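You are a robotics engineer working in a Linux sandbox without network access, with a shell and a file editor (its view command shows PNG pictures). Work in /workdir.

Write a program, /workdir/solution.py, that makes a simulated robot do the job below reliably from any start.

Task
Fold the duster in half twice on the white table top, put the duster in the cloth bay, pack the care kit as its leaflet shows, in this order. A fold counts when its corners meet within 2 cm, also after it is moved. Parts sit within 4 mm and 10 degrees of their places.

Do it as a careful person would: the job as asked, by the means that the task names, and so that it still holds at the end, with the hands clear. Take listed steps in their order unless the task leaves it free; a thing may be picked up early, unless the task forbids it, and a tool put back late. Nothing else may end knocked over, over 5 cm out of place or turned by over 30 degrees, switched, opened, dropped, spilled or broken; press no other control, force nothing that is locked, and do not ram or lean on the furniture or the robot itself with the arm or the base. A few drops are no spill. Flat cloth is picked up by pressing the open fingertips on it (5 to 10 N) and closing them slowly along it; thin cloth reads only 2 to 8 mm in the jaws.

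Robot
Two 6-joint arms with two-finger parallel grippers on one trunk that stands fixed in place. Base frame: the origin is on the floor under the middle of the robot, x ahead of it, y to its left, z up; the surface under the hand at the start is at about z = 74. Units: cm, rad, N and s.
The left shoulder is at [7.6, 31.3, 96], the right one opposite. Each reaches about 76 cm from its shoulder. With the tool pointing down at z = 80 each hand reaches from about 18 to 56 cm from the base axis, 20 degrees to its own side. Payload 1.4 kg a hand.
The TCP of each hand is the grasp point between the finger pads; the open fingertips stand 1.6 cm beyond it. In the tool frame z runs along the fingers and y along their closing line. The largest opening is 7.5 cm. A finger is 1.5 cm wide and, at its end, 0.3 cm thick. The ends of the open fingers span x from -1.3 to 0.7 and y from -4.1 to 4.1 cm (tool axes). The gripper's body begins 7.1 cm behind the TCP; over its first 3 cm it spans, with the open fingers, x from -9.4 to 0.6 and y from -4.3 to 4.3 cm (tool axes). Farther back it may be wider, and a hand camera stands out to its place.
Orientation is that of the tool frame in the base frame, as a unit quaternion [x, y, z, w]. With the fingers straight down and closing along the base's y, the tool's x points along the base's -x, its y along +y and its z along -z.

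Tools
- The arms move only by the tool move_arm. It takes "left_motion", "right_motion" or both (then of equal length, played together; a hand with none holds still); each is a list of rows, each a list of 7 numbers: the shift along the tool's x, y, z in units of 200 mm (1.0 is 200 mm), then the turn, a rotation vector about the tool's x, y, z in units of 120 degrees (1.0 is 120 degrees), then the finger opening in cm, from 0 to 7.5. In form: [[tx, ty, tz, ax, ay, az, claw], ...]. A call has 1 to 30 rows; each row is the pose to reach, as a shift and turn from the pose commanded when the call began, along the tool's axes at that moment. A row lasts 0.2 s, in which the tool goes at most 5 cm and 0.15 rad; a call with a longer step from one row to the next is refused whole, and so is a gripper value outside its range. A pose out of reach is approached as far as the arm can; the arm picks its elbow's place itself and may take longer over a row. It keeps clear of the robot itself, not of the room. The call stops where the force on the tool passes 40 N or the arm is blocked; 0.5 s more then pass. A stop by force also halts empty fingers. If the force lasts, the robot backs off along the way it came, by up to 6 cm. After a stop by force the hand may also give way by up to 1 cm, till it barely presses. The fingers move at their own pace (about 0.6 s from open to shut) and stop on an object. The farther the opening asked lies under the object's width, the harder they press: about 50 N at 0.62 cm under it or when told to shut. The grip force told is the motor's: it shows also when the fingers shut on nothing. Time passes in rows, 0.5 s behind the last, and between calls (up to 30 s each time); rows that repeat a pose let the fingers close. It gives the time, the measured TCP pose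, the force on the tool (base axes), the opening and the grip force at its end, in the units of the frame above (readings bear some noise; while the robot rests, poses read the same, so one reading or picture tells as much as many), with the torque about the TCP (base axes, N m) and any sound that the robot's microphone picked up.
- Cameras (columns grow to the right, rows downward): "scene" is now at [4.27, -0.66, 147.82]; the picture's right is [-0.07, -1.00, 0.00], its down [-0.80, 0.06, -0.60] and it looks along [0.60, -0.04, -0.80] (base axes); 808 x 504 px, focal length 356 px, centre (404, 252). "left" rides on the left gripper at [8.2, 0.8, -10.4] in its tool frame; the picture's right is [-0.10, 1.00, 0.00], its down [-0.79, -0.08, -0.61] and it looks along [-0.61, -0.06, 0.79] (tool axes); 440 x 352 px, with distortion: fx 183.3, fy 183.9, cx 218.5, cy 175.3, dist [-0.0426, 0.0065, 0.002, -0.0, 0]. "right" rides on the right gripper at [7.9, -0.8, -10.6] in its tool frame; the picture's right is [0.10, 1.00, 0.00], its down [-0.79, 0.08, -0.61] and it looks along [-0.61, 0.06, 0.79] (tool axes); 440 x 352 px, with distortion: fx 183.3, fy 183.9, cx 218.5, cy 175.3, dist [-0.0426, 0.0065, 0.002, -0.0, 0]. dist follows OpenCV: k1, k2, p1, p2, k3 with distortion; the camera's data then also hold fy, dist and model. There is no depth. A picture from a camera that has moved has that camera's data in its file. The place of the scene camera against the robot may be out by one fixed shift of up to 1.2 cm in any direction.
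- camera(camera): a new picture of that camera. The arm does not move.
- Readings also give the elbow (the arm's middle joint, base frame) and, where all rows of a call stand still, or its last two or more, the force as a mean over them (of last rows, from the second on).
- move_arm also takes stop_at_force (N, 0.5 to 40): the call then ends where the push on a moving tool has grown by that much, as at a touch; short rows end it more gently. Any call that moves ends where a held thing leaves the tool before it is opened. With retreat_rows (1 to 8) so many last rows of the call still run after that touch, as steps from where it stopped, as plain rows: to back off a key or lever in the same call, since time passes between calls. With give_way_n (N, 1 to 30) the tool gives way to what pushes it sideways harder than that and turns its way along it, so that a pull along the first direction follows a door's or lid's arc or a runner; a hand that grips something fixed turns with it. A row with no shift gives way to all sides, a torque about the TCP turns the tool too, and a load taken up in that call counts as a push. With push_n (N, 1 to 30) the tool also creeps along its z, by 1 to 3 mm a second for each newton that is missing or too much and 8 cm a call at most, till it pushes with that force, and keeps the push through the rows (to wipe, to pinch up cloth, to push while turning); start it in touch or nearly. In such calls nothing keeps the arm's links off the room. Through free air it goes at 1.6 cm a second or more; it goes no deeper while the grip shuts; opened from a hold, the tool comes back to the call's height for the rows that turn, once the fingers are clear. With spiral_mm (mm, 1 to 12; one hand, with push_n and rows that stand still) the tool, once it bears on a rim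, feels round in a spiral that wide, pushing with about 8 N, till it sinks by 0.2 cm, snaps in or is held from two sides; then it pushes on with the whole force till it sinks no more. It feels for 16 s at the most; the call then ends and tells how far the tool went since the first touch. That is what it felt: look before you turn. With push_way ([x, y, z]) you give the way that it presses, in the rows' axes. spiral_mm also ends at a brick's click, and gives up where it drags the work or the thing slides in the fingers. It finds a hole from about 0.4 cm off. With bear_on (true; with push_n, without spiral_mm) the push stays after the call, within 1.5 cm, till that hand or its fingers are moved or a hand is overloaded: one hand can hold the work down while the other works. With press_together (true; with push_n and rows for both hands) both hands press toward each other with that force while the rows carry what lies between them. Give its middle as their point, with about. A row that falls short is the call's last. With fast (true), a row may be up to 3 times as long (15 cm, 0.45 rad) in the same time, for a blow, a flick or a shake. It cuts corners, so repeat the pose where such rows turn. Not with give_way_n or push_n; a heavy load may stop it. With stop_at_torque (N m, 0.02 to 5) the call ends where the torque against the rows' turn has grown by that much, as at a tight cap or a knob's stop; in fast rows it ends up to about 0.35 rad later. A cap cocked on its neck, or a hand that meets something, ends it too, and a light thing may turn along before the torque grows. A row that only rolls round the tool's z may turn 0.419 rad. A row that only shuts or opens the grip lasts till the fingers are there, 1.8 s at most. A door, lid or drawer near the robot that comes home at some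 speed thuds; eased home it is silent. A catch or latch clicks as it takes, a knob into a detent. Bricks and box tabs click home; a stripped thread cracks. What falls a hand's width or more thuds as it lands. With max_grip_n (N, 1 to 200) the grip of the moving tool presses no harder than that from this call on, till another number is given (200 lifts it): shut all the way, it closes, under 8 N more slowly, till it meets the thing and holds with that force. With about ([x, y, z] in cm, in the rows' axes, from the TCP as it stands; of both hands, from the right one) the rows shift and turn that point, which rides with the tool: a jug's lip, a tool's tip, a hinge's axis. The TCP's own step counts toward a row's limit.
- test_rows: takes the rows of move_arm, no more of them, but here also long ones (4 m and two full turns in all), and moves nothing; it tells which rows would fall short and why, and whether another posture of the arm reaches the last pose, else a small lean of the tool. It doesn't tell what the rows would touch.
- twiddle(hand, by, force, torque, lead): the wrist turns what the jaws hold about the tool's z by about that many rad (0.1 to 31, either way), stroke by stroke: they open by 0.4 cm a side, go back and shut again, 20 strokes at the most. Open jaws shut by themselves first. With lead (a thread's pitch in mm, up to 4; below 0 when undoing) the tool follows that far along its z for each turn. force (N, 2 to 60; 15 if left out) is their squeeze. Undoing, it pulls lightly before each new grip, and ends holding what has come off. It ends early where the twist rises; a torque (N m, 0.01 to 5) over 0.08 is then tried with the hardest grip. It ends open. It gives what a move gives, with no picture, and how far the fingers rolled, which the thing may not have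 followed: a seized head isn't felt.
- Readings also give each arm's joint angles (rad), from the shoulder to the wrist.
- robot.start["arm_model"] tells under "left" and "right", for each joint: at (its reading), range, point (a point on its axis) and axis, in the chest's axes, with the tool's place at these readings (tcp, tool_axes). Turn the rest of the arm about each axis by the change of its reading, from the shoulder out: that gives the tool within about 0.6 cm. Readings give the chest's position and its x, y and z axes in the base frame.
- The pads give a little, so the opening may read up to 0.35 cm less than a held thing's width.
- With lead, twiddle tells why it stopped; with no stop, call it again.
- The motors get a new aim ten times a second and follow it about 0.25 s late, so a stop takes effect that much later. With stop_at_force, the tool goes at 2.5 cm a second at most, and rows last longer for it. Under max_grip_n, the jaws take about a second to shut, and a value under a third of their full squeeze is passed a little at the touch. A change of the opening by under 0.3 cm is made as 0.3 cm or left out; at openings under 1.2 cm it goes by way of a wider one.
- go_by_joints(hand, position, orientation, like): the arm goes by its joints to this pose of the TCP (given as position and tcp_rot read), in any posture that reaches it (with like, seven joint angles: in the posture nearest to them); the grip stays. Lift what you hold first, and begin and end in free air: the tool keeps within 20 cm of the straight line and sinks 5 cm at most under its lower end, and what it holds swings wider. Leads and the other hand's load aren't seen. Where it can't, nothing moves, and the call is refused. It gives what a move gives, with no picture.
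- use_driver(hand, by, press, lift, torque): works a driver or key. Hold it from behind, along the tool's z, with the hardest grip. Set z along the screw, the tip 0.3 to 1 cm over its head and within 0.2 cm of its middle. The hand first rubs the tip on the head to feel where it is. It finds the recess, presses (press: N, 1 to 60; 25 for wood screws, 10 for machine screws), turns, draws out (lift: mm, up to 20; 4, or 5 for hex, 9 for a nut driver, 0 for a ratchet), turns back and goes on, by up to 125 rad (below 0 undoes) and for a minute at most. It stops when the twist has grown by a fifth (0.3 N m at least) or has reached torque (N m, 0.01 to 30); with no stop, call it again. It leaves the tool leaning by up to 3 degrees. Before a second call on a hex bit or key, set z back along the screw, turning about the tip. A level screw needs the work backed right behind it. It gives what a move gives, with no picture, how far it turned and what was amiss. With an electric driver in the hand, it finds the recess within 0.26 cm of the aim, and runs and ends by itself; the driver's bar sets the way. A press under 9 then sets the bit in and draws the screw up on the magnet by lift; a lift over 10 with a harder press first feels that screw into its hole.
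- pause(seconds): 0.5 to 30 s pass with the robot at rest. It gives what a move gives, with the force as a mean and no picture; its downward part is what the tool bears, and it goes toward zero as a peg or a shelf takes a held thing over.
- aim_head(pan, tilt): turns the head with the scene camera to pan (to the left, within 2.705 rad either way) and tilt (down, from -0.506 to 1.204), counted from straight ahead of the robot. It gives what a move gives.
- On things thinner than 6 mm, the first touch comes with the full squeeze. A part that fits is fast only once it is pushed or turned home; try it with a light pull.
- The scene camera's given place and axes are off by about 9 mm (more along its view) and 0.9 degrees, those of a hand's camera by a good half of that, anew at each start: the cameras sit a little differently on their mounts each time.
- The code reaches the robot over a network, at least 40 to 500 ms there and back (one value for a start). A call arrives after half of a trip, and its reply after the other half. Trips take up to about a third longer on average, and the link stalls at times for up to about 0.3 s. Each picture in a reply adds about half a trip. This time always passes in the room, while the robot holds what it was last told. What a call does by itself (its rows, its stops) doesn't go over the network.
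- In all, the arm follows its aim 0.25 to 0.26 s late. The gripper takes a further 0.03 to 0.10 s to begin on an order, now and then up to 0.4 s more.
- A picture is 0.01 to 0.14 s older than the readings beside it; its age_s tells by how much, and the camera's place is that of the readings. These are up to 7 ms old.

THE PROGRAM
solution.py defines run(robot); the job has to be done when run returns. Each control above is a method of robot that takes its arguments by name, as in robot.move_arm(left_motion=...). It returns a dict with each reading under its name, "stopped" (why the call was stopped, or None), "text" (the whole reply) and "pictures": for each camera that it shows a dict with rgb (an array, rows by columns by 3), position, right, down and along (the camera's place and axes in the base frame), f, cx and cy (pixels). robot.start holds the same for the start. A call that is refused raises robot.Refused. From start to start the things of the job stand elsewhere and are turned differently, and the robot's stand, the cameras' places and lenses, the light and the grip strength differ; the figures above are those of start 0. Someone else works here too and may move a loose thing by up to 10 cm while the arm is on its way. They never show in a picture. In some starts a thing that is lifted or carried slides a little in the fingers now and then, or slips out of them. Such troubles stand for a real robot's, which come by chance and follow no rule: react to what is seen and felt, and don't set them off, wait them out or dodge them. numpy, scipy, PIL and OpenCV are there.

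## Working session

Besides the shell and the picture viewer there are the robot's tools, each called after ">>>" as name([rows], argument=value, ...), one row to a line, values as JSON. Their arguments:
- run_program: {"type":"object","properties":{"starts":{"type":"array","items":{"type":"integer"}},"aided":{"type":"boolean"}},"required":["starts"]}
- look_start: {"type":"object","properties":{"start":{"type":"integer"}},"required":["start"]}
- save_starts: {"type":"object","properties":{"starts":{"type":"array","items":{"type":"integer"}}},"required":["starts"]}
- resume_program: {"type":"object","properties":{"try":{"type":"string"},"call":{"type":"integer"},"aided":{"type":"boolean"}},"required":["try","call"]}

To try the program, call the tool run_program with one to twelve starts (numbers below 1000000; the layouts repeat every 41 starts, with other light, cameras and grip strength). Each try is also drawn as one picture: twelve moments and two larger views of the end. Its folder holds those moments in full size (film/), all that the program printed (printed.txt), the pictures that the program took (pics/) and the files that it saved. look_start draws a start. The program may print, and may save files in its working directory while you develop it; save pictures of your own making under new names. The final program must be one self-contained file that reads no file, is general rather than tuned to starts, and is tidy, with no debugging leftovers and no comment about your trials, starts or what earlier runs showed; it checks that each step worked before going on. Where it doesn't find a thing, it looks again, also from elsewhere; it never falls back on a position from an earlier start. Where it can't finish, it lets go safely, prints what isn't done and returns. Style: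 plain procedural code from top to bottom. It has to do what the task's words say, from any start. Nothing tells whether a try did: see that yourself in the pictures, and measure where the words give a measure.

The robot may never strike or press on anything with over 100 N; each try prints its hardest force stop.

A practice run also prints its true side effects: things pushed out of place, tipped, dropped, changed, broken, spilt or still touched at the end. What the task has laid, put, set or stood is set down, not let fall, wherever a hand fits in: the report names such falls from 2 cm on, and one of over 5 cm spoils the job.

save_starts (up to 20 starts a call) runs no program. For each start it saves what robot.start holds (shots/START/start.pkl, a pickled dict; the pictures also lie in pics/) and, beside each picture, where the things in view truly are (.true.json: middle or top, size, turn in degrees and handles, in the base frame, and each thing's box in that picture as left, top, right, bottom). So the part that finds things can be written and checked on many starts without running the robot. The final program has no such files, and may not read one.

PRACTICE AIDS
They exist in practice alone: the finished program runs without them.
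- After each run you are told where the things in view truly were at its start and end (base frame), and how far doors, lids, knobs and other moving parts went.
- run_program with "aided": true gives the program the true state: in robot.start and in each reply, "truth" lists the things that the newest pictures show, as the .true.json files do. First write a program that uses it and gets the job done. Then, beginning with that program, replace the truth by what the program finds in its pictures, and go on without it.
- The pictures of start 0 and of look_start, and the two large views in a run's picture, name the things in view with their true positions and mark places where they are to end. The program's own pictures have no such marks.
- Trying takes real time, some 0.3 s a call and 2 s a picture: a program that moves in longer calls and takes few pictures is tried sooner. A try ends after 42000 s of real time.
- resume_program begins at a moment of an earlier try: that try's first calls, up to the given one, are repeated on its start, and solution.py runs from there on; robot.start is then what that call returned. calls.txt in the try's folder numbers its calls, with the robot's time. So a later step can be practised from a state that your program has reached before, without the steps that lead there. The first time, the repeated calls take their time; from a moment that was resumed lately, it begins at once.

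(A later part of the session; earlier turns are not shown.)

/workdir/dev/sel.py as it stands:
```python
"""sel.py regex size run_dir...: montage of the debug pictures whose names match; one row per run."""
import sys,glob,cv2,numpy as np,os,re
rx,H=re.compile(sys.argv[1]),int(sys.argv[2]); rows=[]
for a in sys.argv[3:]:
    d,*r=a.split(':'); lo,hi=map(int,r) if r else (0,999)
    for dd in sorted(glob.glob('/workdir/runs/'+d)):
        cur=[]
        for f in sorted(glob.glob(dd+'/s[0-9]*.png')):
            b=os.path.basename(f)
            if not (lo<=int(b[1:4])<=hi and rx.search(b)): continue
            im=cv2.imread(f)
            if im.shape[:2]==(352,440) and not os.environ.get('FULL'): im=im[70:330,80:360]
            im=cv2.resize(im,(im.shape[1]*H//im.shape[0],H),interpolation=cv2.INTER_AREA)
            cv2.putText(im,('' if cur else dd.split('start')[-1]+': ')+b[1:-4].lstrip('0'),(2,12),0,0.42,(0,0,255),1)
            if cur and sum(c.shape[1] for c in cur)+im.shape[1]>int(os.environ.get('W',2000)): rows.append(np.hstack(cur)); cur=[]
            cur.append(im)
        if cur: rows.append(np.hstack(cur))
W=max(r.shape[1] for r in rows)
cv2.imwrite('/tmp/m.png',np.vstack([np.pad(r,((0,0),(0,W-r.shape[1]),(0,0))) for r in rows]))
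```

```bash
cd /workdir; ls -d runs/09[3-8]*; for r in runs/09[4-7]*; do echo == $r; grep -v "bear " $r/log.txt | cut -c1-220 | head -24; done; cd dev; W=1900 python3 sel.py 's0' 200 '094*' '095*:0:12' '097*:0:12'
```

```text
runs/093_start7
runs/094_start7
runs/095_start7
runs/096_start7
runs/097_start7
runs/098_start7
== runs/094_start7
 536.8 variant 0
 536.8 top 1 loop ([[35.8, 7.8, 74.4], [63.7, 1.7, 74.8], [63.2, 1.7, 74.7], [36.0, 7.8, 74.5]], 0.5, 74.8) area 412 [28.6, 0.5, 27.9, 0.2, 28.1, 28.4]
 543.4 corner right 0.81 [32.58 -6.36] [-0.2  0.2] 0.00 (0, array([ 3.3, 14. ])) 
 551.3    shut [(0.26, 60.5)]
 552.5    pinch right [34.09 -4.9 ] down [ 0.24 -0.13  0.09] got [0.98 0.07 0.09] gap 0.26 59.8 (0, array([ 2.7, 14.3]))
 561.9 tent ([[32.6, 2.8, 74.2], [60.8, 1.0, 74.8], [60.3, 1.0, 74.7], [33.1, 2.3, 74.5]], 0.43, 81.7) [28.3, 0.5, 27.2, 0.8, 27.8, 27.7] 3.99 tip [35.03  4.21 77.15]
 561.9 top 4 tent ([[32.6, 2.8, 74.2], [60.8, 1.0, 74.8], [60.3, 1.0, 74.7], [33.1, 2.3, 74.5]], 0.43, 81.7) area False [28.3, 0.5, 27.2, 0.8, 27.8, 27.7]
 561.9 O [32.73  2.61] K [36.31 -5.87] e [-0.39  0.92] 9.210304141949358
 563.8 ok True left p [34.18 -0.91 76.79] aim [32.79 -1.05 76.85] F [-0.9, 2.1, 5.7] T [0.02, 0.04, -0.04] gap 3.99 0.0 None
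 563.8 before ([[33.7, -1.4, 74.0], [60.7, 1.1, 74.8], [60.2, 1.2, 74.7], [34.2, -1.4, 74.1]], 0.41, 81.8) [27.1, 0.5, 26.1, 0.5, 26.6, 26.6] 3.99 tip [35.16 -1.74 75.84]
 565.6 ok True left p [38.13  0.42 76.85] aim [37.03  0.74 76.75] F [-2.0, 0.3, 3.6] T [-0.01, 0.04, 0.03] gap 3.99 0.1 None
 565.6 under ([[37.4, -0.3, 74.0], [60.7, 1.1, 74.8], [60.2, 1.1, 74.7], [37.6, -0.2, 74.2]], 0.38, 81.7) [23.4, 0.5, 22.6, 0.3, 22.9, 23.1] 3.99 tip [39.09 -0.43 75.9 ]
 567.0 ok True left p [37.84  1.91 76.89] aim [36.36  2.32 76.85] F [-0.4, -2.1, 0.0] T [0.02, 0.02, 0.03] gap 3.99 0.0 None
 567.0 slid ([[37.0, 1.5, 74.0], [60.7, 1.1, 74.8], [60.2, 1.1, 74.7], [37.3, 1.4, 74.2]], 0.39, 81.8) [23.7, 0.5, 22.9, 0.4, 23.2, 23.4] 3.99 tip [38.81  1.06 75.94]
 567.0 top 8 slid ([[37.0, 1.5, 74.0], [60.7, 1.1, 74.8], [60.2, 1.1, 74.7], [37.3, 1.4, 74.2]], 0.39, 81.8) area False [23.7, 0.5, 22.9, 0.4, 23.2, 23.4]
 569.3 ok True left p [36.58  2.75 75.38] aim [35.    2.62 75.41] F [0.2, 0.0, 2.8] T [0.04, -0.02, -0.04] gap 0.17 59.8 None
 569.3 shut ([[35.3, 2.3, 74.0], [60.7, 1.1, 74.8], [60.2, 1.1, 74.7], [36.4, 2.7, 74.1]], 0.41, 81.7) [25.4, 0.5, 23.9, 1.2, 24.9, 24.4] 0.17 tip [37.55  1.91 74.42]
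 569.3 span 7.839861468868592 [1.21 7.75]
 571.5 up ([[35.5, -1.9, 74.1], [60.7, 1.1, 74.8], [60.2, 1.1, 74.7], [40.0, 3.2, 80.0]], 0.38, 83.7) [25.4, 0.5, 21.0, 9.0, 24.9, 21.4] 0.13 tip [42.08  3.14 80.76]
 571.5 up ([[35.5, -1.9, 74.1], [60.7, 1.1, 74.8], [60.2, 1.1, 74.7], [40.1, 3.2, 80.0]], 0.38, 83.7) [25.4, 0.5, 20.9, 9.1, 24.9, 21.3] 0.26 tip [39.3  -7.81 82.19]
 573.0 MARK up
 580.2 corner left 0.80 [43.    4.34] [ 0.  -0.3] 0.12 (1, array([-0.2, -0.7])) 
 580.2 corner right 0.80 [ 43.   -10.34] [ 0.7 -0.8] 0.06 (1, array([-0.9, 14.5])) 
 580.2 far {'left': {'tip': array([43.  ,  4.04]), 'inward': array([-0.62, -0.79]), 'blunt': np.False_}, 'right': {'tip': array([ 43.7 , -11.14]), 'inward': array([-0.75,  0.66]), 'blunt': np.False_}} (0.4 0.0 0.8) (-15.
== runs/095_start7
 536.8 variant 0
 536.8 top 1 loop ([[35.8, 7.8, 74.4], [63.7, 1.7, 74.8], [63.2, 1.7, 74.7], [36.0, 7.8, 74.5]], 0.5, 74.8) area 412 [28.6, 0.5, 27.9, 0.2, 28.1, 28.4]
 543.4 corner right 0.82 [32.58 -6.34] [-0.2  0.2] 0.00 (0, array([ 3.3, 14. ])) 
 556.6    shut [(0.3, 37.0)]
 557.8    pinch right [34.09 -4.88] down [0.15 0.04 0.06] got [0.71 0.19 0.11] gap 0.3 36.5 (0, array([ 3.1, 14.2]))
 565.8 corner left 0.55 [35.76  8.01] [0. 0.] 0.00 (0, array([-4.1, -2.1])) 
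 565.8 top 4 tent ([[31.8, 5.8, 74.6], [60.3, 0.8, 74.8], [59.9, 0.9, 74.7], [31.9, 5.2, 74.6]], 0.47, 78.1) area False [28.9, 0.4, 28.3, 0.6, 28.5, 28.7]
 565.8 O [31.73  5.56] None
 565.8 inner [ 0.49 -0.11 -0.02]
 570.1 pinned left p [33.43  3.97 75.71] aim [31.51  3.62 74.85] F [-2.1, 2.3, 16.0] T [0.02, -0.44, 0.05] gap 5.48 0.1 None
 570.1 off [ 0.78  0.38 -0.24]
 570.1 pinned ([[31.9, 5.2, 74.6], [60.3, 0.8, 74.8], [59.9, 0.9, 74.7], [32.0, 4.6, 74.6]], 0.46, 78.1) [28.7, 0.4, 28.1, 0.6, 28.3, 28.6] 5.48 tip [33.36  3.57 74.16]
 571.6 raised ([[32.1, 4.8, 74.7], [60.3, 0.8, 74.8], [59.8, 0.9, 74.7], [32.3, 4.4, 75.1]], 0.46, 81.3) [28.5, 0.5, 27.7, 0.6, 28.0, 28.2] 5.51 tip [33.48  3.44 74.15]
 571.6 raised ([[32.1, 4.8, 74.7], [60.3, 0.8, 74.8], [59.8, 0.9, 74.7], [32.3, 4.4, 75.1]], 0.46, 81.3) [28.5, 0.5, 27.7, 0.6, 28.0, 28.2] 0.3 tip [33.66 -5.64 79.85]
 571.6 still left p [33.54  3.85 75.7 ] aim [31.51  3.62 74.85] F [-1.2, 1.9, 13.1] T [0.05, -0.33, 0.04] gap 5.51 0.1 None
 574.0 closing ([[33.6, 3.7, 75.2], [60.3, 0.8, 74.8], [59.8, 0.8, 74.7], [33.5, 3.8, 76.6]], 0.45, 81.3) [26.9, 0.5, 26.5, 1.4, 26.4, 27.0] 2.48 tip [34.69  2.98 74.16]
 574.0 closing left p [34.74  3.4  75.71] aim [32.93  3.31 74.78] F [-3.3, 1.2, 12.3] T [0.03, -0.16, 0.03] gap 2.48 0.0 None
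 576.4 closing ([[35.3, 3.1, 75.7], [60.1, 0.8, 74.8], [59.7, 0.8, 74.7], [35.6, 2.9, 77.3]], 0.43, 81.3) [24.9, 0.4, 24.3, 1.6, 24.5, 24.7] 0.53 tip [35.46  2.62 74.23]
 576.4 closing left p [35.55  3.05 75.76] aim [34.2   3.03 74.71] F [-2.7, 1.4, 12.8] T [0.08, -0.1, 0.0] gap 0.53 7.0 None
 578.4 up ([[38.4, 4.1, 80.3], [60.0, 0.7, 74.8], [59.5, 0.8, 74.7], [38.6, 4.6, 81.9]], 0.4, 83.0) [22.5, 0.5, 22.4, 1.7, 22.1, 22.9] 0.23 tip [38.48  3.35 79.33]
 578.4 up ([[38.4, 4.1, 80.3], [60.0, 0.7, 74.8], [59.5, 0.8, 74.7], [38.6, 4.6, 81.9]], 0.4, 83.0) [22.5, 0.5, 22.4, 1.7, 22.1, 22.9] 0.3 tip [36.11 -6.51 81.51]
 579.8 MARK up
 587.2 corner left 0.81 [43.    4.35] [ 0.2 -0.6] 0.00 (1, array([-0.3, -0.5])) 
 587.2 corner right 0.81 [ 43.   -10.35] [-0.4 -1. ] 0.00 (2, array([-0.2, 14.6])) 
== runs/096_start7
 536.8 variant 0
 536.8 top 1 loop ([[35.8, 7.8, 74.4], [63.7, 1.7, 74.8], [63.2, 1.7, 74.7], [36.0, 7.8, 74.5]], 0.5, 74.8) area 412 [28.6, 0.5, 27.9, 0.2, 28.1, 28.4]
 543.4 corner right 0.82 [32.58 -6.34] [-0.3  0.4] -0.06 (0, array([ 3.4, 13.8])) 
 556.9    shut [(0.26, 59.6)]
 558.1    pinch right [34.07 -4.79] down [ 0.21 -0.12  0.07] got [0.93 0.05 0.08] gap 0.26 60.4 (0, array([ 2.9, 14.3]))
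 565.9 corner left 0.80 [32.4  6.7] [-0.2 -0.7] 0.24 (0, array([-0.2, -0.2])) 
 565.9 top 4 tent ([[32.1, 5.7, 74.6], [60.6, 0.5, 74.8], [60.2, 0.5, 74.7], [32.3, 5.1, 74.6]], 0.47, 78.1) area False [29.0, 0.4, 28.3, 0.6, 28.6, 28.7]
 565.9 O [32.08  5.46] {'tip': array([32.2,  6. ]), 'inward': array([ 0.72, -0.69]), 'blunt': np.False_}
 570.8 pinned left p [33.68  4.15 75.76] aim [33.68  4.15 75.76] F [0.6, -0.2, 4.5] T [0.0, -0.17, 0.0] gap 4.75 0.0 None
 570.8 off [ 0.92  0.1  -0.15]
 570.8 pinned ([[32.5, 4.6, 74.4], [60.6, 0.5, 74.8], [60.1, 0.6, 74.7], [32.7, 4.1, 74.4]], 0.46, 78.1) [28.4, 0.5, 27.6, 0.5, 27.9, 28.1] 4.75 tip [33.55  3.41 74.35]
 573.0 raised ([[32.9, 3.3, 74.7], [60.6, 0.5, 74.8], [60.2, 0.6, 74.7], [33.3, 2.0, 74.8]], 0.41, 83.3) [27.8, 0.4, 26.9, 1.4, 27.4, 27.3] 4.75 tip [33.83  3.19 74.41]
 573.0 raised ([[32.9, 3.3, 74.7], [60.6, 0.5, 74.8], [60.2, 0.6, 74.7], [33.3, 2.0, 74.8]], 0.41, 83.3) [27.8, 0.4, 26.9, 1.4, 27.4, 27.3] 0.26 tip [36.84 -3.55 81.57]
 573.0 still left p [33.95  3.95 75.82] aim [33.68  4.15 75.76] F [0.8, -0.2, 7.3] T [0.0, -0.18, 0.06] gap 4.75 0.2 None
 575.4 closing ([[33.6, 2.5, 75.2], [60.6, 0.5, 74.8], [60.2, 0.5, 74.7], [33.5, 1.7, 75.3]], 0.41, 83.3) [27.1, 0.4, 26.7, 0.8, 26.7, 27.1] 2.31 tip [34.76  2.78 74.43]
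 575.4 closing left p [34.88  3.54 75.83] aim [34.88  3.54 75.83] F [-0.3, 0.0, 6.1] T [-0.03, -0.09, 0.02] gap 2.31 0.5 None
 575.4 pin moved [-0.   -0.37]
 577.7 closing ([[35.3, 2.2, 75.5], [60.6, 0.5, 74.8], [60.2, 0.5, 74.7], [35.2, 1.8, 75.8]], 0.4, 83.3) [25.4, 0.4, 25.1, 0.5, 25.0, 25.5] 0.17 tip [35.53  2.51 74.47]
 577.7 closing left p [35.68  3.28 75.86] aim [35.68  3.28 75.86] F [-1.5, 0.8, 6.3] T [-0.03, 0.02, 0.03] gap 0.17 29.0 None
 577.7 pin moved [-0.27 -0.41]
 579.5 up ([[36.7, 3.6, 79.3], [60.0, 0.7, 74.8], [59.5, 0.7, 74.7], [36.7, 3.1, 79.6]], 0.43, 82.8) [23.9, 0.5, 23.4, 0.6, 23.4, 23.9] 0.17 tip [36.85  3.79 78.48]
 579.5 up ([[36.7, 3.6, 79.3], [60.0, 0.7, 74.8], [59.5, 0.7, 74.7], [36.7, 3.1, 79.6]], 0.43, 82.8) [23.9, 0.5, 23.4, 0.6, 23.4, 23.9] 0.26 tip [35.55 -8.12 81.32]
 581.0 MARK up
 588.1 corner left 0.73 [43.    4.35] [ 1.  -3.9] 0.00 (1, array([-0.3, -0.3])) 
== runs/097_start7
 536.8 variant 0
 536.8 top 1 loop ([[35.8, 7.8, 74.4], [63.7, 1.7, 74.8], [63.2, 1.7, 74.7], [36.0, 7.8, 74.5]], 0.5, 74.8) area 412 [28.6, 0.5, 27.9, 0.2, 28.1, 28.4]
 543.4 corner right 0.82 [32.58 -6.34] [-0.2  0.2] 0.00 (0, array([ 3.3, 14. ])) 
 556.4    shut [(0.26, 59.8)]
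 557.6    pinch right [34.09 -4.88] down [ 0.1  -0.08  0.06] got [0.73 0.18 0.09] gap 0.26 60.3 (0, array([ 3. , 14.1]))
 565.7 corner left 0.80 [32.4  6.7] [-0.2 -0.4] 0.24 (0, array([-0.3, -0.4])) 
 565.7 top 4 tent ([[32.0, 5.8, 74.4], [60.6, 0.8, 74.8], [60.2, 0.9, 74.7], [32.1, 5.4, 74.5]], 0.47, 78.1) area False [29.0, 0.4, 28.5, 0.4, 28.6, 28.9]
 565.7 O [31.93  5.66] {'tip': array([32.2,  6.3]), 'inward': array([ 0.72, -0.69]), 'blunt': np.False_}
 570.8 pinned left p [32.78  3.92 75.81] aim [32.78  3.92 75.81] F [0.1, 0.4, 7.7] T [0.03, -0.18, 0.04] gap 3.99 0.0 None
 570.8 off [ 0.72  0.31 -0.15]
 570.8 pinned ([[32.1, 5.1, 74.4], [60.6, 0.9, 74.8], [60.1, 0.9, 74.7], [32.2, 4.6, 74.4]], 0.46, 78.1) [28.8, 0.5, 28.1, 0.5, 28.3, 28.6] 3.99 tip [32.68  3.34 74.32]
 572.5 raised ([[32.1, 4.5, 74.4], [60.0, 0.0, 74.8], [59.5, 0.1, 74.7], [32.1, 4.0, 74.4]], 0.44, 81.5) [28.3, 0.5, 27.7, 0.5, 27.8, 28.2] 3.99 tip [32.73  3.14 74.35]
 572.5 raised ([[32.1, 4.5, 74.4], [60.0, 0.0, 74.8], [59.5, 0.1, 74.7], [32.1, 4.0, 74.4]], 0.44, 81.5) [28.3, 0.5, 27.7, 0.5, 27.8, 28.2] 0.26 tip [33.25 -4.5  79.76]
 572.5 still left p [32.83  3.73 75.83] aim [32.78  3.92 75.81] F [0.8, -0.8, 4.3] T [0.0, -0.09, -0.01] gap 3.99 0.2 None
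 574.9 closing ([[32.3, 4.1, 74.5], [60.0, 0.0, 74.8], [59.5, 0.1, 74.7], [32.3, 3.7, 74.5]], 0.44, 81.6) [28.0, 0.5, 27.4, 0.4, 27.5, 27.9] 2.21 tip [33.25  2.9  74.33]
 574.9 closing left p [33.37  3.5  75.81] aim [33.37  3.5  75.81] F [-1.1, 0.6, 6.9] T [-0.02, -0.06, 0.01] gap 2.21 1.0 None
 574.9 pin moved [-0.3  -0.25]
 577.3 closing ([[33.8, 2.5, 74.3], [59.6, 0.1, 74.8], [59.1, 0.4, 74.7], [33.6, 2.0, 76.0]], 0.43, 81.5) [25.9, 0.6, 25.6, 1.8, 25.4, 26.1] 0.2 tip [33.9   2.55 74.36]
 577.3 closing left p [34.04  3.15 75.84] aim [34.04  3.15 75.84] F [-1.9, 0.6, 6.4] T [-0.01, -0.01, 0.04] gap 0.2 34.0 None
 577.3 pin moved [-0.63 -0.38]
 579.1 up ([[34.1, 3.4, 78.9], [58.1, 0.6, 74.9], [57.6, 0.9, 74.7], [34.1, 3.3, 80.7]], 0.43, 82.8) [24.5, 0.6, 24.4, 1.8, 24.0, 24.8] 0.2 tip [34.25  3.45 79.22]
 579.1 up ([[34.1, 3.4, 78.9], [58.1, 0.6, 74.9], [57.6, 0.9, 74.7], [34.1, 3.3, 80.7]], 0.43, 82.8) [24.5, 0.6, 24.4, 1.8, 24.0, 24.8] 0.26 tip [32.55 -6.89 81.36]
 580.5 MARK up
 587.6 corner left 0.78 [43.    4.35] [-0.5 -0.2] 0.12 (1, array([-0.2, -0.6])) 
```

View /tmp/m.png

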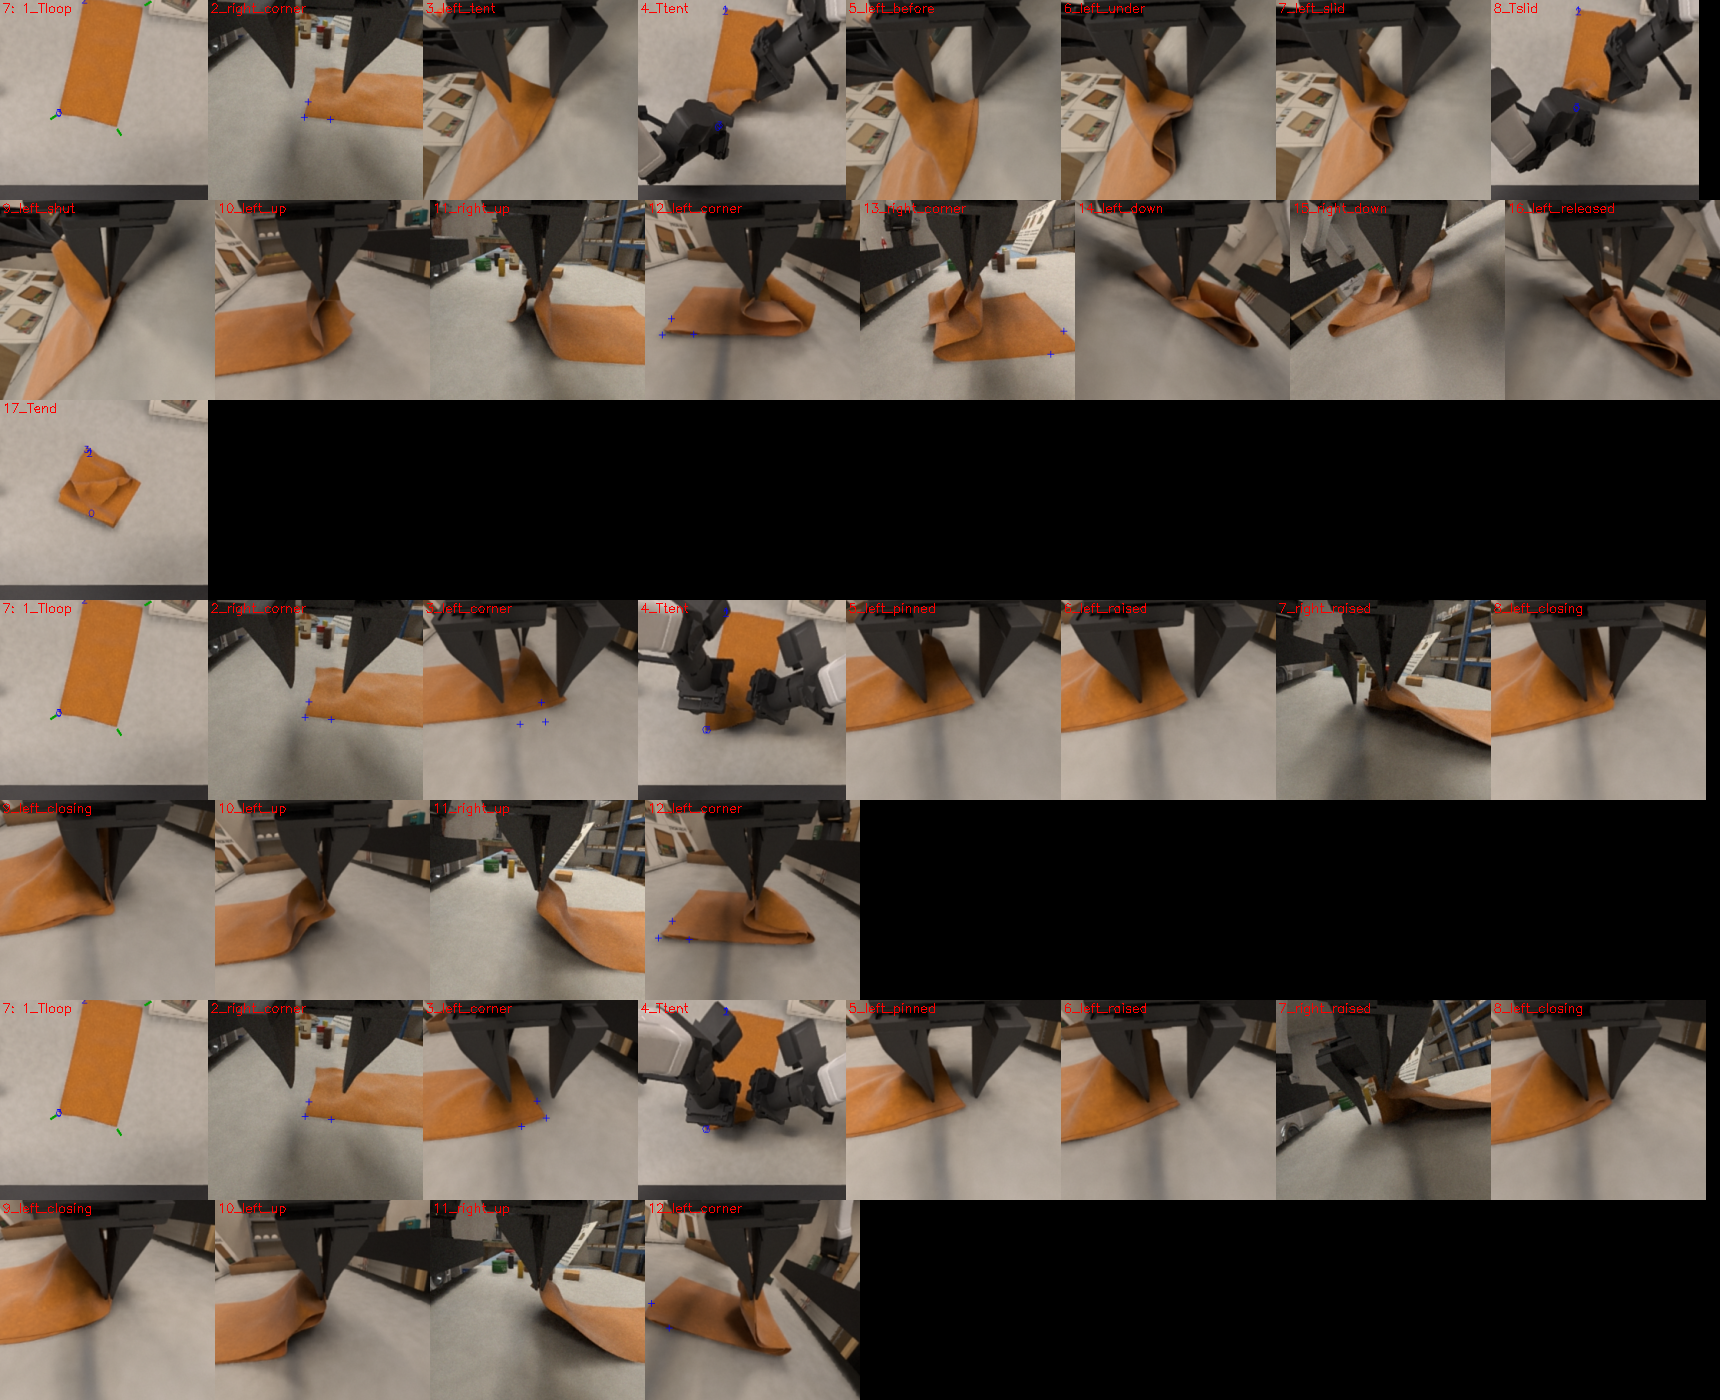

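```bash
cd /workdir; for r in runs/096* runs/098*; do echo == $r; grep -v "bear " $r/log.txt | cut -c1-260 | tail -n +22; done; cd dev; W=1900 python3 sel.py 's0' 260 '096*' '098*'; tail -90 ../runs/096_start7/solution.py
```

```text
== runs/096_start7
 579.5 up ([[36.7, 3.6, 79.3], [60.0, 0.7, 74.8], [59.5, 0.7, 74.7], [36.7, 3.1, 79.6]], 0.43, 82.8) [23.9, 0.5, 23.4, 0.6, 23.4, 23.9] 0.26 tip [35.55 -8.12 81.32]
 581.0 MARK up
 588.1 corner left 0.73 [43.    4.35] [ 1.  -3.9] 0.00 (1, array([-0.3, -0.3])) 
 588.1 corner right 0.74 [ 43.   -10.35] [ 0.6 -3.8] 0.00 (1, array([ 0.1, 14.3])) 
 588.1 far (0.5 0.0 0.8) (-10.9 3.5 6.6) (-10.9 3.1 6.9) max 13.3
 592.2 down ([[39.5, -1.1, 75.7], [45.3, -0.9, 74.7], [44.8, -0.9, 74.6], [39.5, -1.5, 76.0]], 0.26, 78.2) [5.9, 0.5, 5.5, 0.5, 5.4, 6.0] 0.17 tip [39.62 -1.   74.69]
 592.2 DOWN (0.5 0.0 0.7) (-5.3 -0.3 1.7) (-5.3 -0.7 2.0) max 6.0 tip-end [-4.34  6.03] 5.6000000000000005
 597.2 opened ([[39.0, -0.7, 76.5], [45.4, -0.8, 74.6], [44.7, -0.8, 74.5], [39.1, -0.9, 76.4]], 0.26, 78.2) [6.7, 0.7, 5.9, 0.2, 6.0, 6.6] 5.45 tip [41.79 -0.06 74.35]
 597.2 OPENED (0.7 0.0 0.6) (-5.7 -0.1 2.5) (-5.6 -0.3 2.4) max 6.7
 600.5 rslip ([[39.0, -0.9, 76.6], [45.4, -0.8, 74.6], [44.7, -0.8, 74.5], [39.0, -1.2, 76.6]], 0.26, 77.1) [6.7, 0.7, 6.1, 0.3, 6.1, 6.7] 5.45 tip [41.8  -0.06 74.36]
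 600.5 RSLIP (0.7 0.0 0.6) (-5.7 -0.3 2.6) (-5.7 -0.6 2.6) max 6.7
 602.1 released ([[37.5, -0.8, 75.6], [45.3, -0.8, 74.7], [44.7, -0.8, 74.6], [38.5, -1.3, 76.3]], 0.26, 76.7) [7.9, 0.6, 6.4, 1.3, 7.3, 7.0] 5.45 tip [41.31  1.19 77.32]
 602.1 RELEASED (0.6 0.0 0.7) (-7.2 -0.2 1.6) (-6.2 -0.7 2.3) max 7.9
 609.5 top 18 end ([[37.5, -0.8, 75.6], [45.3, -0.8, 74.7], [44.7, -0.8, 74.6], [38.4, -1.3, 76.3]], 0.26, 76.7) area False [7.9, 0.6, 6.5, 1.2, 7.3, 7.1]
 609.5 END (0.6 0.0 0.7) (-7.2 -0.2 1.6) (-6.3 -0.7 2.3) max 7.9
== runs/098_start7
 545.8 DOWN [[-4.4, 1.3, 0.1], [-5.5, -0.4, 0.7], [-10.3, 3.0, 0.2], [-10.1, 2.8, 0.3]] (-1.1 -1.7 0.7) (-5.9 1.7 0.2) (-5.7 1.5 0.3) max 6.1
 549.5 released ([[27.8, 5.3, 74.2], [33.6, 2.0, 74.3], [35.3, 3.9, 74.1], [27.9, 5.2, 74.3]], 0.25, 77.3) [6.7, 2.6, 7.5, 0.2, 7.6, 6.5] 1.98 tip [43.93  3.34 76.28]
 549.5 RELEASED (-1.7 -1.9 0.3) (-7.5 1.4 0.2) (-7.4 1.3 0.3) max 7.6
 556.9 top 14 end ([[27.8, 5.3, 74.2], [33.6, 2.0, 74.3], [35.3, 3.9, 74.1], [27.9, 5.2, 74.3]], 0.25, 77.3) area False [6.7, 2.6, 7.5, 0.2, 7.6, 6.5]
 556.9 END (-1.7 -1.9 0.3) (-7.5 1.4 0.2) (-7.4 1.3 0.3) max 7.6
    C=np.array(tr()[0]); A=np.array([[*ahead,0],[*left_of(ahead),0],[0,0,1]]); Q=(C-C.mean(0))@A.T
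    o=np.argsort(-Q[:,1]); out=[]
    for pair in (o[:2],o[2:]):
        b,t=sorted(pair,key=lambda i:C[i,2]); out.append('(%.1f %.1f %.1f)'%tuple(Q[t]-Q[b]))
    return ' '.join(out)
def side_view(hand,corner,ahead,yaw,pitch,tag):
    S['grip'][hand]=OPEN
    R=tool(yaw,pitch); cam=R@np.array([8.0,0,-12.1])
    ok=travel({hand:[holding(hand,corner+heading(yaw)*(1.5),2.6,R)]})
    view=look(hand); S['far']=(corner,ahead); sample_view(view,tag,ahead)
def samples1(end,ahead):
    S.pop('layers',None); S['ahead']=ahead
    watch('left','released'); watch('right','released'); print('FOLDED',strip_err(ahead))
def samples2(end,ahead,width):
    S['ahead']=ahead
    watch('left','released'); print('RELEASED',layers(ahead))
def ironed(hand,tip,outward):
    play([{hand:(S['aim'][hand][0]-at(outward*3.0,0),S['aim'][hand][1],OPEN)}]*4)
    view=look(hand); S['far']=(tip,outward); sample_view(view,('one' if S['folds']==1 else 'two')+hand,S['ahead'])
    print('IRONED',hand,strip_err(S['ahead']) if S['folds']==1 else layers(S['ahead']), 'moved', near_corner(tip))

def pin_down(hand, pose, opening, force):
    play(rows_through([{hand: (*raised(pose, up), opening)} for up in (1.2, 0.6, 0.6)], 2.0))
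    behind = np.clip(S['aim'][hand][0] - S['pose'][hand][0], -0.8, 0.8)
    play([{hand: (pose[0] + behind * [1, 1, 0.5] + UP * 0.3, pose[1], opening)}] * 2)
    press([{hand: (S['aim'][hand][0] - at(give_of(hand, pose) * k / 6, 0.04 * (k + 1)), S['aim'][hand][1], opening)} for k in range(7)], force, bear_on=True)
    st(hand, 'pinned'); print('off', S['pose'][hand][0] - pose[0])

def run(robot):
    resume(robot, '093_start7', 'moved')
    v = variant(); print('variant', v)
    KPOS, DEEP, INS, PITCH = [((2.6, 6.0, 7.8), 3.3, 2.0, 0.5), ((2.6, 6.0, 7.8), 2.4, 2.0, 0.5), ((4.5, 5.0, 7.0), 3.3, 2.0, 0.55)][v % 3]
    outline = see_cloth('loop'); note_duster(outline); set_layers(outline)
    middle, angle, length, width = rectangle_of(outline)
    corners = end_corners(middle - heading(angle) * length / 2, -heading(angle), width)
    S['share'] = 0
    hold = corner_hold('right', corners['right'], -1, 0.45, 1.6, False)
    take_up({'right': hold}, layers=2)
    ahead = heading(angle); L = left_of(ahead)
    here = tip_of('right')[:2] + 1.5 * ahead
    R = tool(angle_of(L), 0.7)
    travel({'right': [holding('right', here, 2.0, R, ahead)]}, 1.5)
    opening = DEEP + 1.5
    S['grip']['left'] = opening
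    corners['left']['tip'] = corners['left']['tip'] - 3 * ahead - 2 * L
    hold = corner_hold('left', corners['left'], 1, 0.3, INS, False)
    go_over('left', hovering(hold))
    view = look('left'); seen = corner_in(view, corners['left'], 3.0, CLOTH_Z + 0.3); top('tent')
    C = np.array(tr()[0]); O = C[np.argsort(C[:, 0])[:2], :2].mean(0) + gauge(); print('O', O, seen)
    seen = dict(corners['left'], tip=O)
    along, inward = (heading(angle_of(seen['inward']) + t) for t in (-math.pi / 4, math.pi / 4))
    pin = seen['tip'] + along * INS + inward * DEEP
    Rl = rot(at(left_of(inward) * 0.05, 0)) @ tool(angle_of(along), PITCH)
    inner = Rl[:, 1] * np.sign(Rl[:2, 1] @ inward) / 2
    pose = (at(pin, S['felt table']['left'] + 0.5) - Rl @ TIP - inner * opening, Rl)
    pin_down('left', pose, opening, 5); watch('left', 'pinned')
    pin = (tip_of('left') + inner * opening)[:2]
    spot = pin + along * KPOS[1] + KPOS[0] * inward
    travel({'right': [holding('right', spot, KPOS[2], rot(at(left_of(inward) * 0.4, 0)) @ tool(angle_of(-along), 0.9), inward)]}, 1.0)
    watch('left', 'raised'); watch('right', 'raised'); st('left', 'still')
    resync('left')
    for first, part in ((opening, np.linspace(opening - 0.3, 2.4, 7)), (2.4, [2.0, 1.6, 1.2, 0.8, 0.4, 0, 0, 0])):
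        p, Rl = S['aim']['left']
        press([{'left': (p + inner * (first - o) - UP * 0.04 * k, Rl, float(o))} for k, o in enumerate(part)], 5, bear_on=True)
        watch('left', 'closing'); st('left', 'closing'); print('pin moved', (tip_of('left') + inner * gap('left'))[:2] - pin)
    span = 14.5 - 1.6 - INS + 0.3
    mid = pin + along * span / 2
    carry_cloth(facing(mid, ahead, span, [(-2.0, 7)]), 1.5)
    watch('left', 'up'); watch('right', 'up'); mark('up')
    end = np.array([max(43.0, S["table"][0] - 18), S["zone"][1]])
    carry_cloth(facing(mid, ahead, span, [(-3, 13)]), 2.0)
    carry_cloth(facing(end, heading(0), span, [(7, 21)] + FOLDING[:-1] + [(9.5, 7.5)]), 1.5)
    far = far_corners(end, width, CLOTH_Z + 0.2)
    print("far", layers(heading(0)))
    ahead = -left_of(unit(far["left"]["tip"] - far["right"]["tip"]))
    end = far["left"]["tip"] - left_of(ahead) * (span / 2 + INS)
    ways = facing(end, ahead, span, [(DEEP + 2.2, 4.2, 0.2), (DEEP + 0.5, 2.2, 0.1), (DEEP, 1.2, 0.0), (DEEP, 1.2, 0.0)])
    ways['right'] = facing(end, ahead, span, [(5.5, 4.2, TRAIL), (3.8, 2.4, TRAIL), (3.2, 1.5, TRAIL), (3.2, 1.5, TRAIL)])['right']
    carry_cloth(ways, 1.2)
    watch('left', 'down'); print('DOWN', layers(ahead), 'tip-end', (tip_of('left')[:2] - end) @ np.array([ahead, left_of(ahead)]).T, span / 2)
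    p, R = S['aim']['left']; R = rot(at(left_of(ahead) * -0.05, 0)) @ R
    press([{'left': (p - at(give_of('left', (p, R)) * k / 6, 0.1 * (k + 1)), R, 0.0)} for k in range(7)], 3, bear_on=True)
    p, R = S['aim']['left']; inner = R[:, 1] * np.sign(R[:2, 1] @ ahead) / 2
    press([{'left': (p + inner * o - UP * 0.04 * k, R, float(o))} for k, o in enumerate(np.arange(0.5, 5.6, 0.5))], 3, bear_on=True)
    watch('left', 'opened'); print('OPENED', layers(ahead))
    slip_off(ahead, 'right')
    watch('left', 'rslip'); print('RSLIP', layers(ahead))
    resync('left'); travel({'left': [raised(S['aim']['left'], 5)]}, 1.5)
    samples2(end, ahead, width)
    withdraw(); top('end'); print('END', layers(ahead))
```

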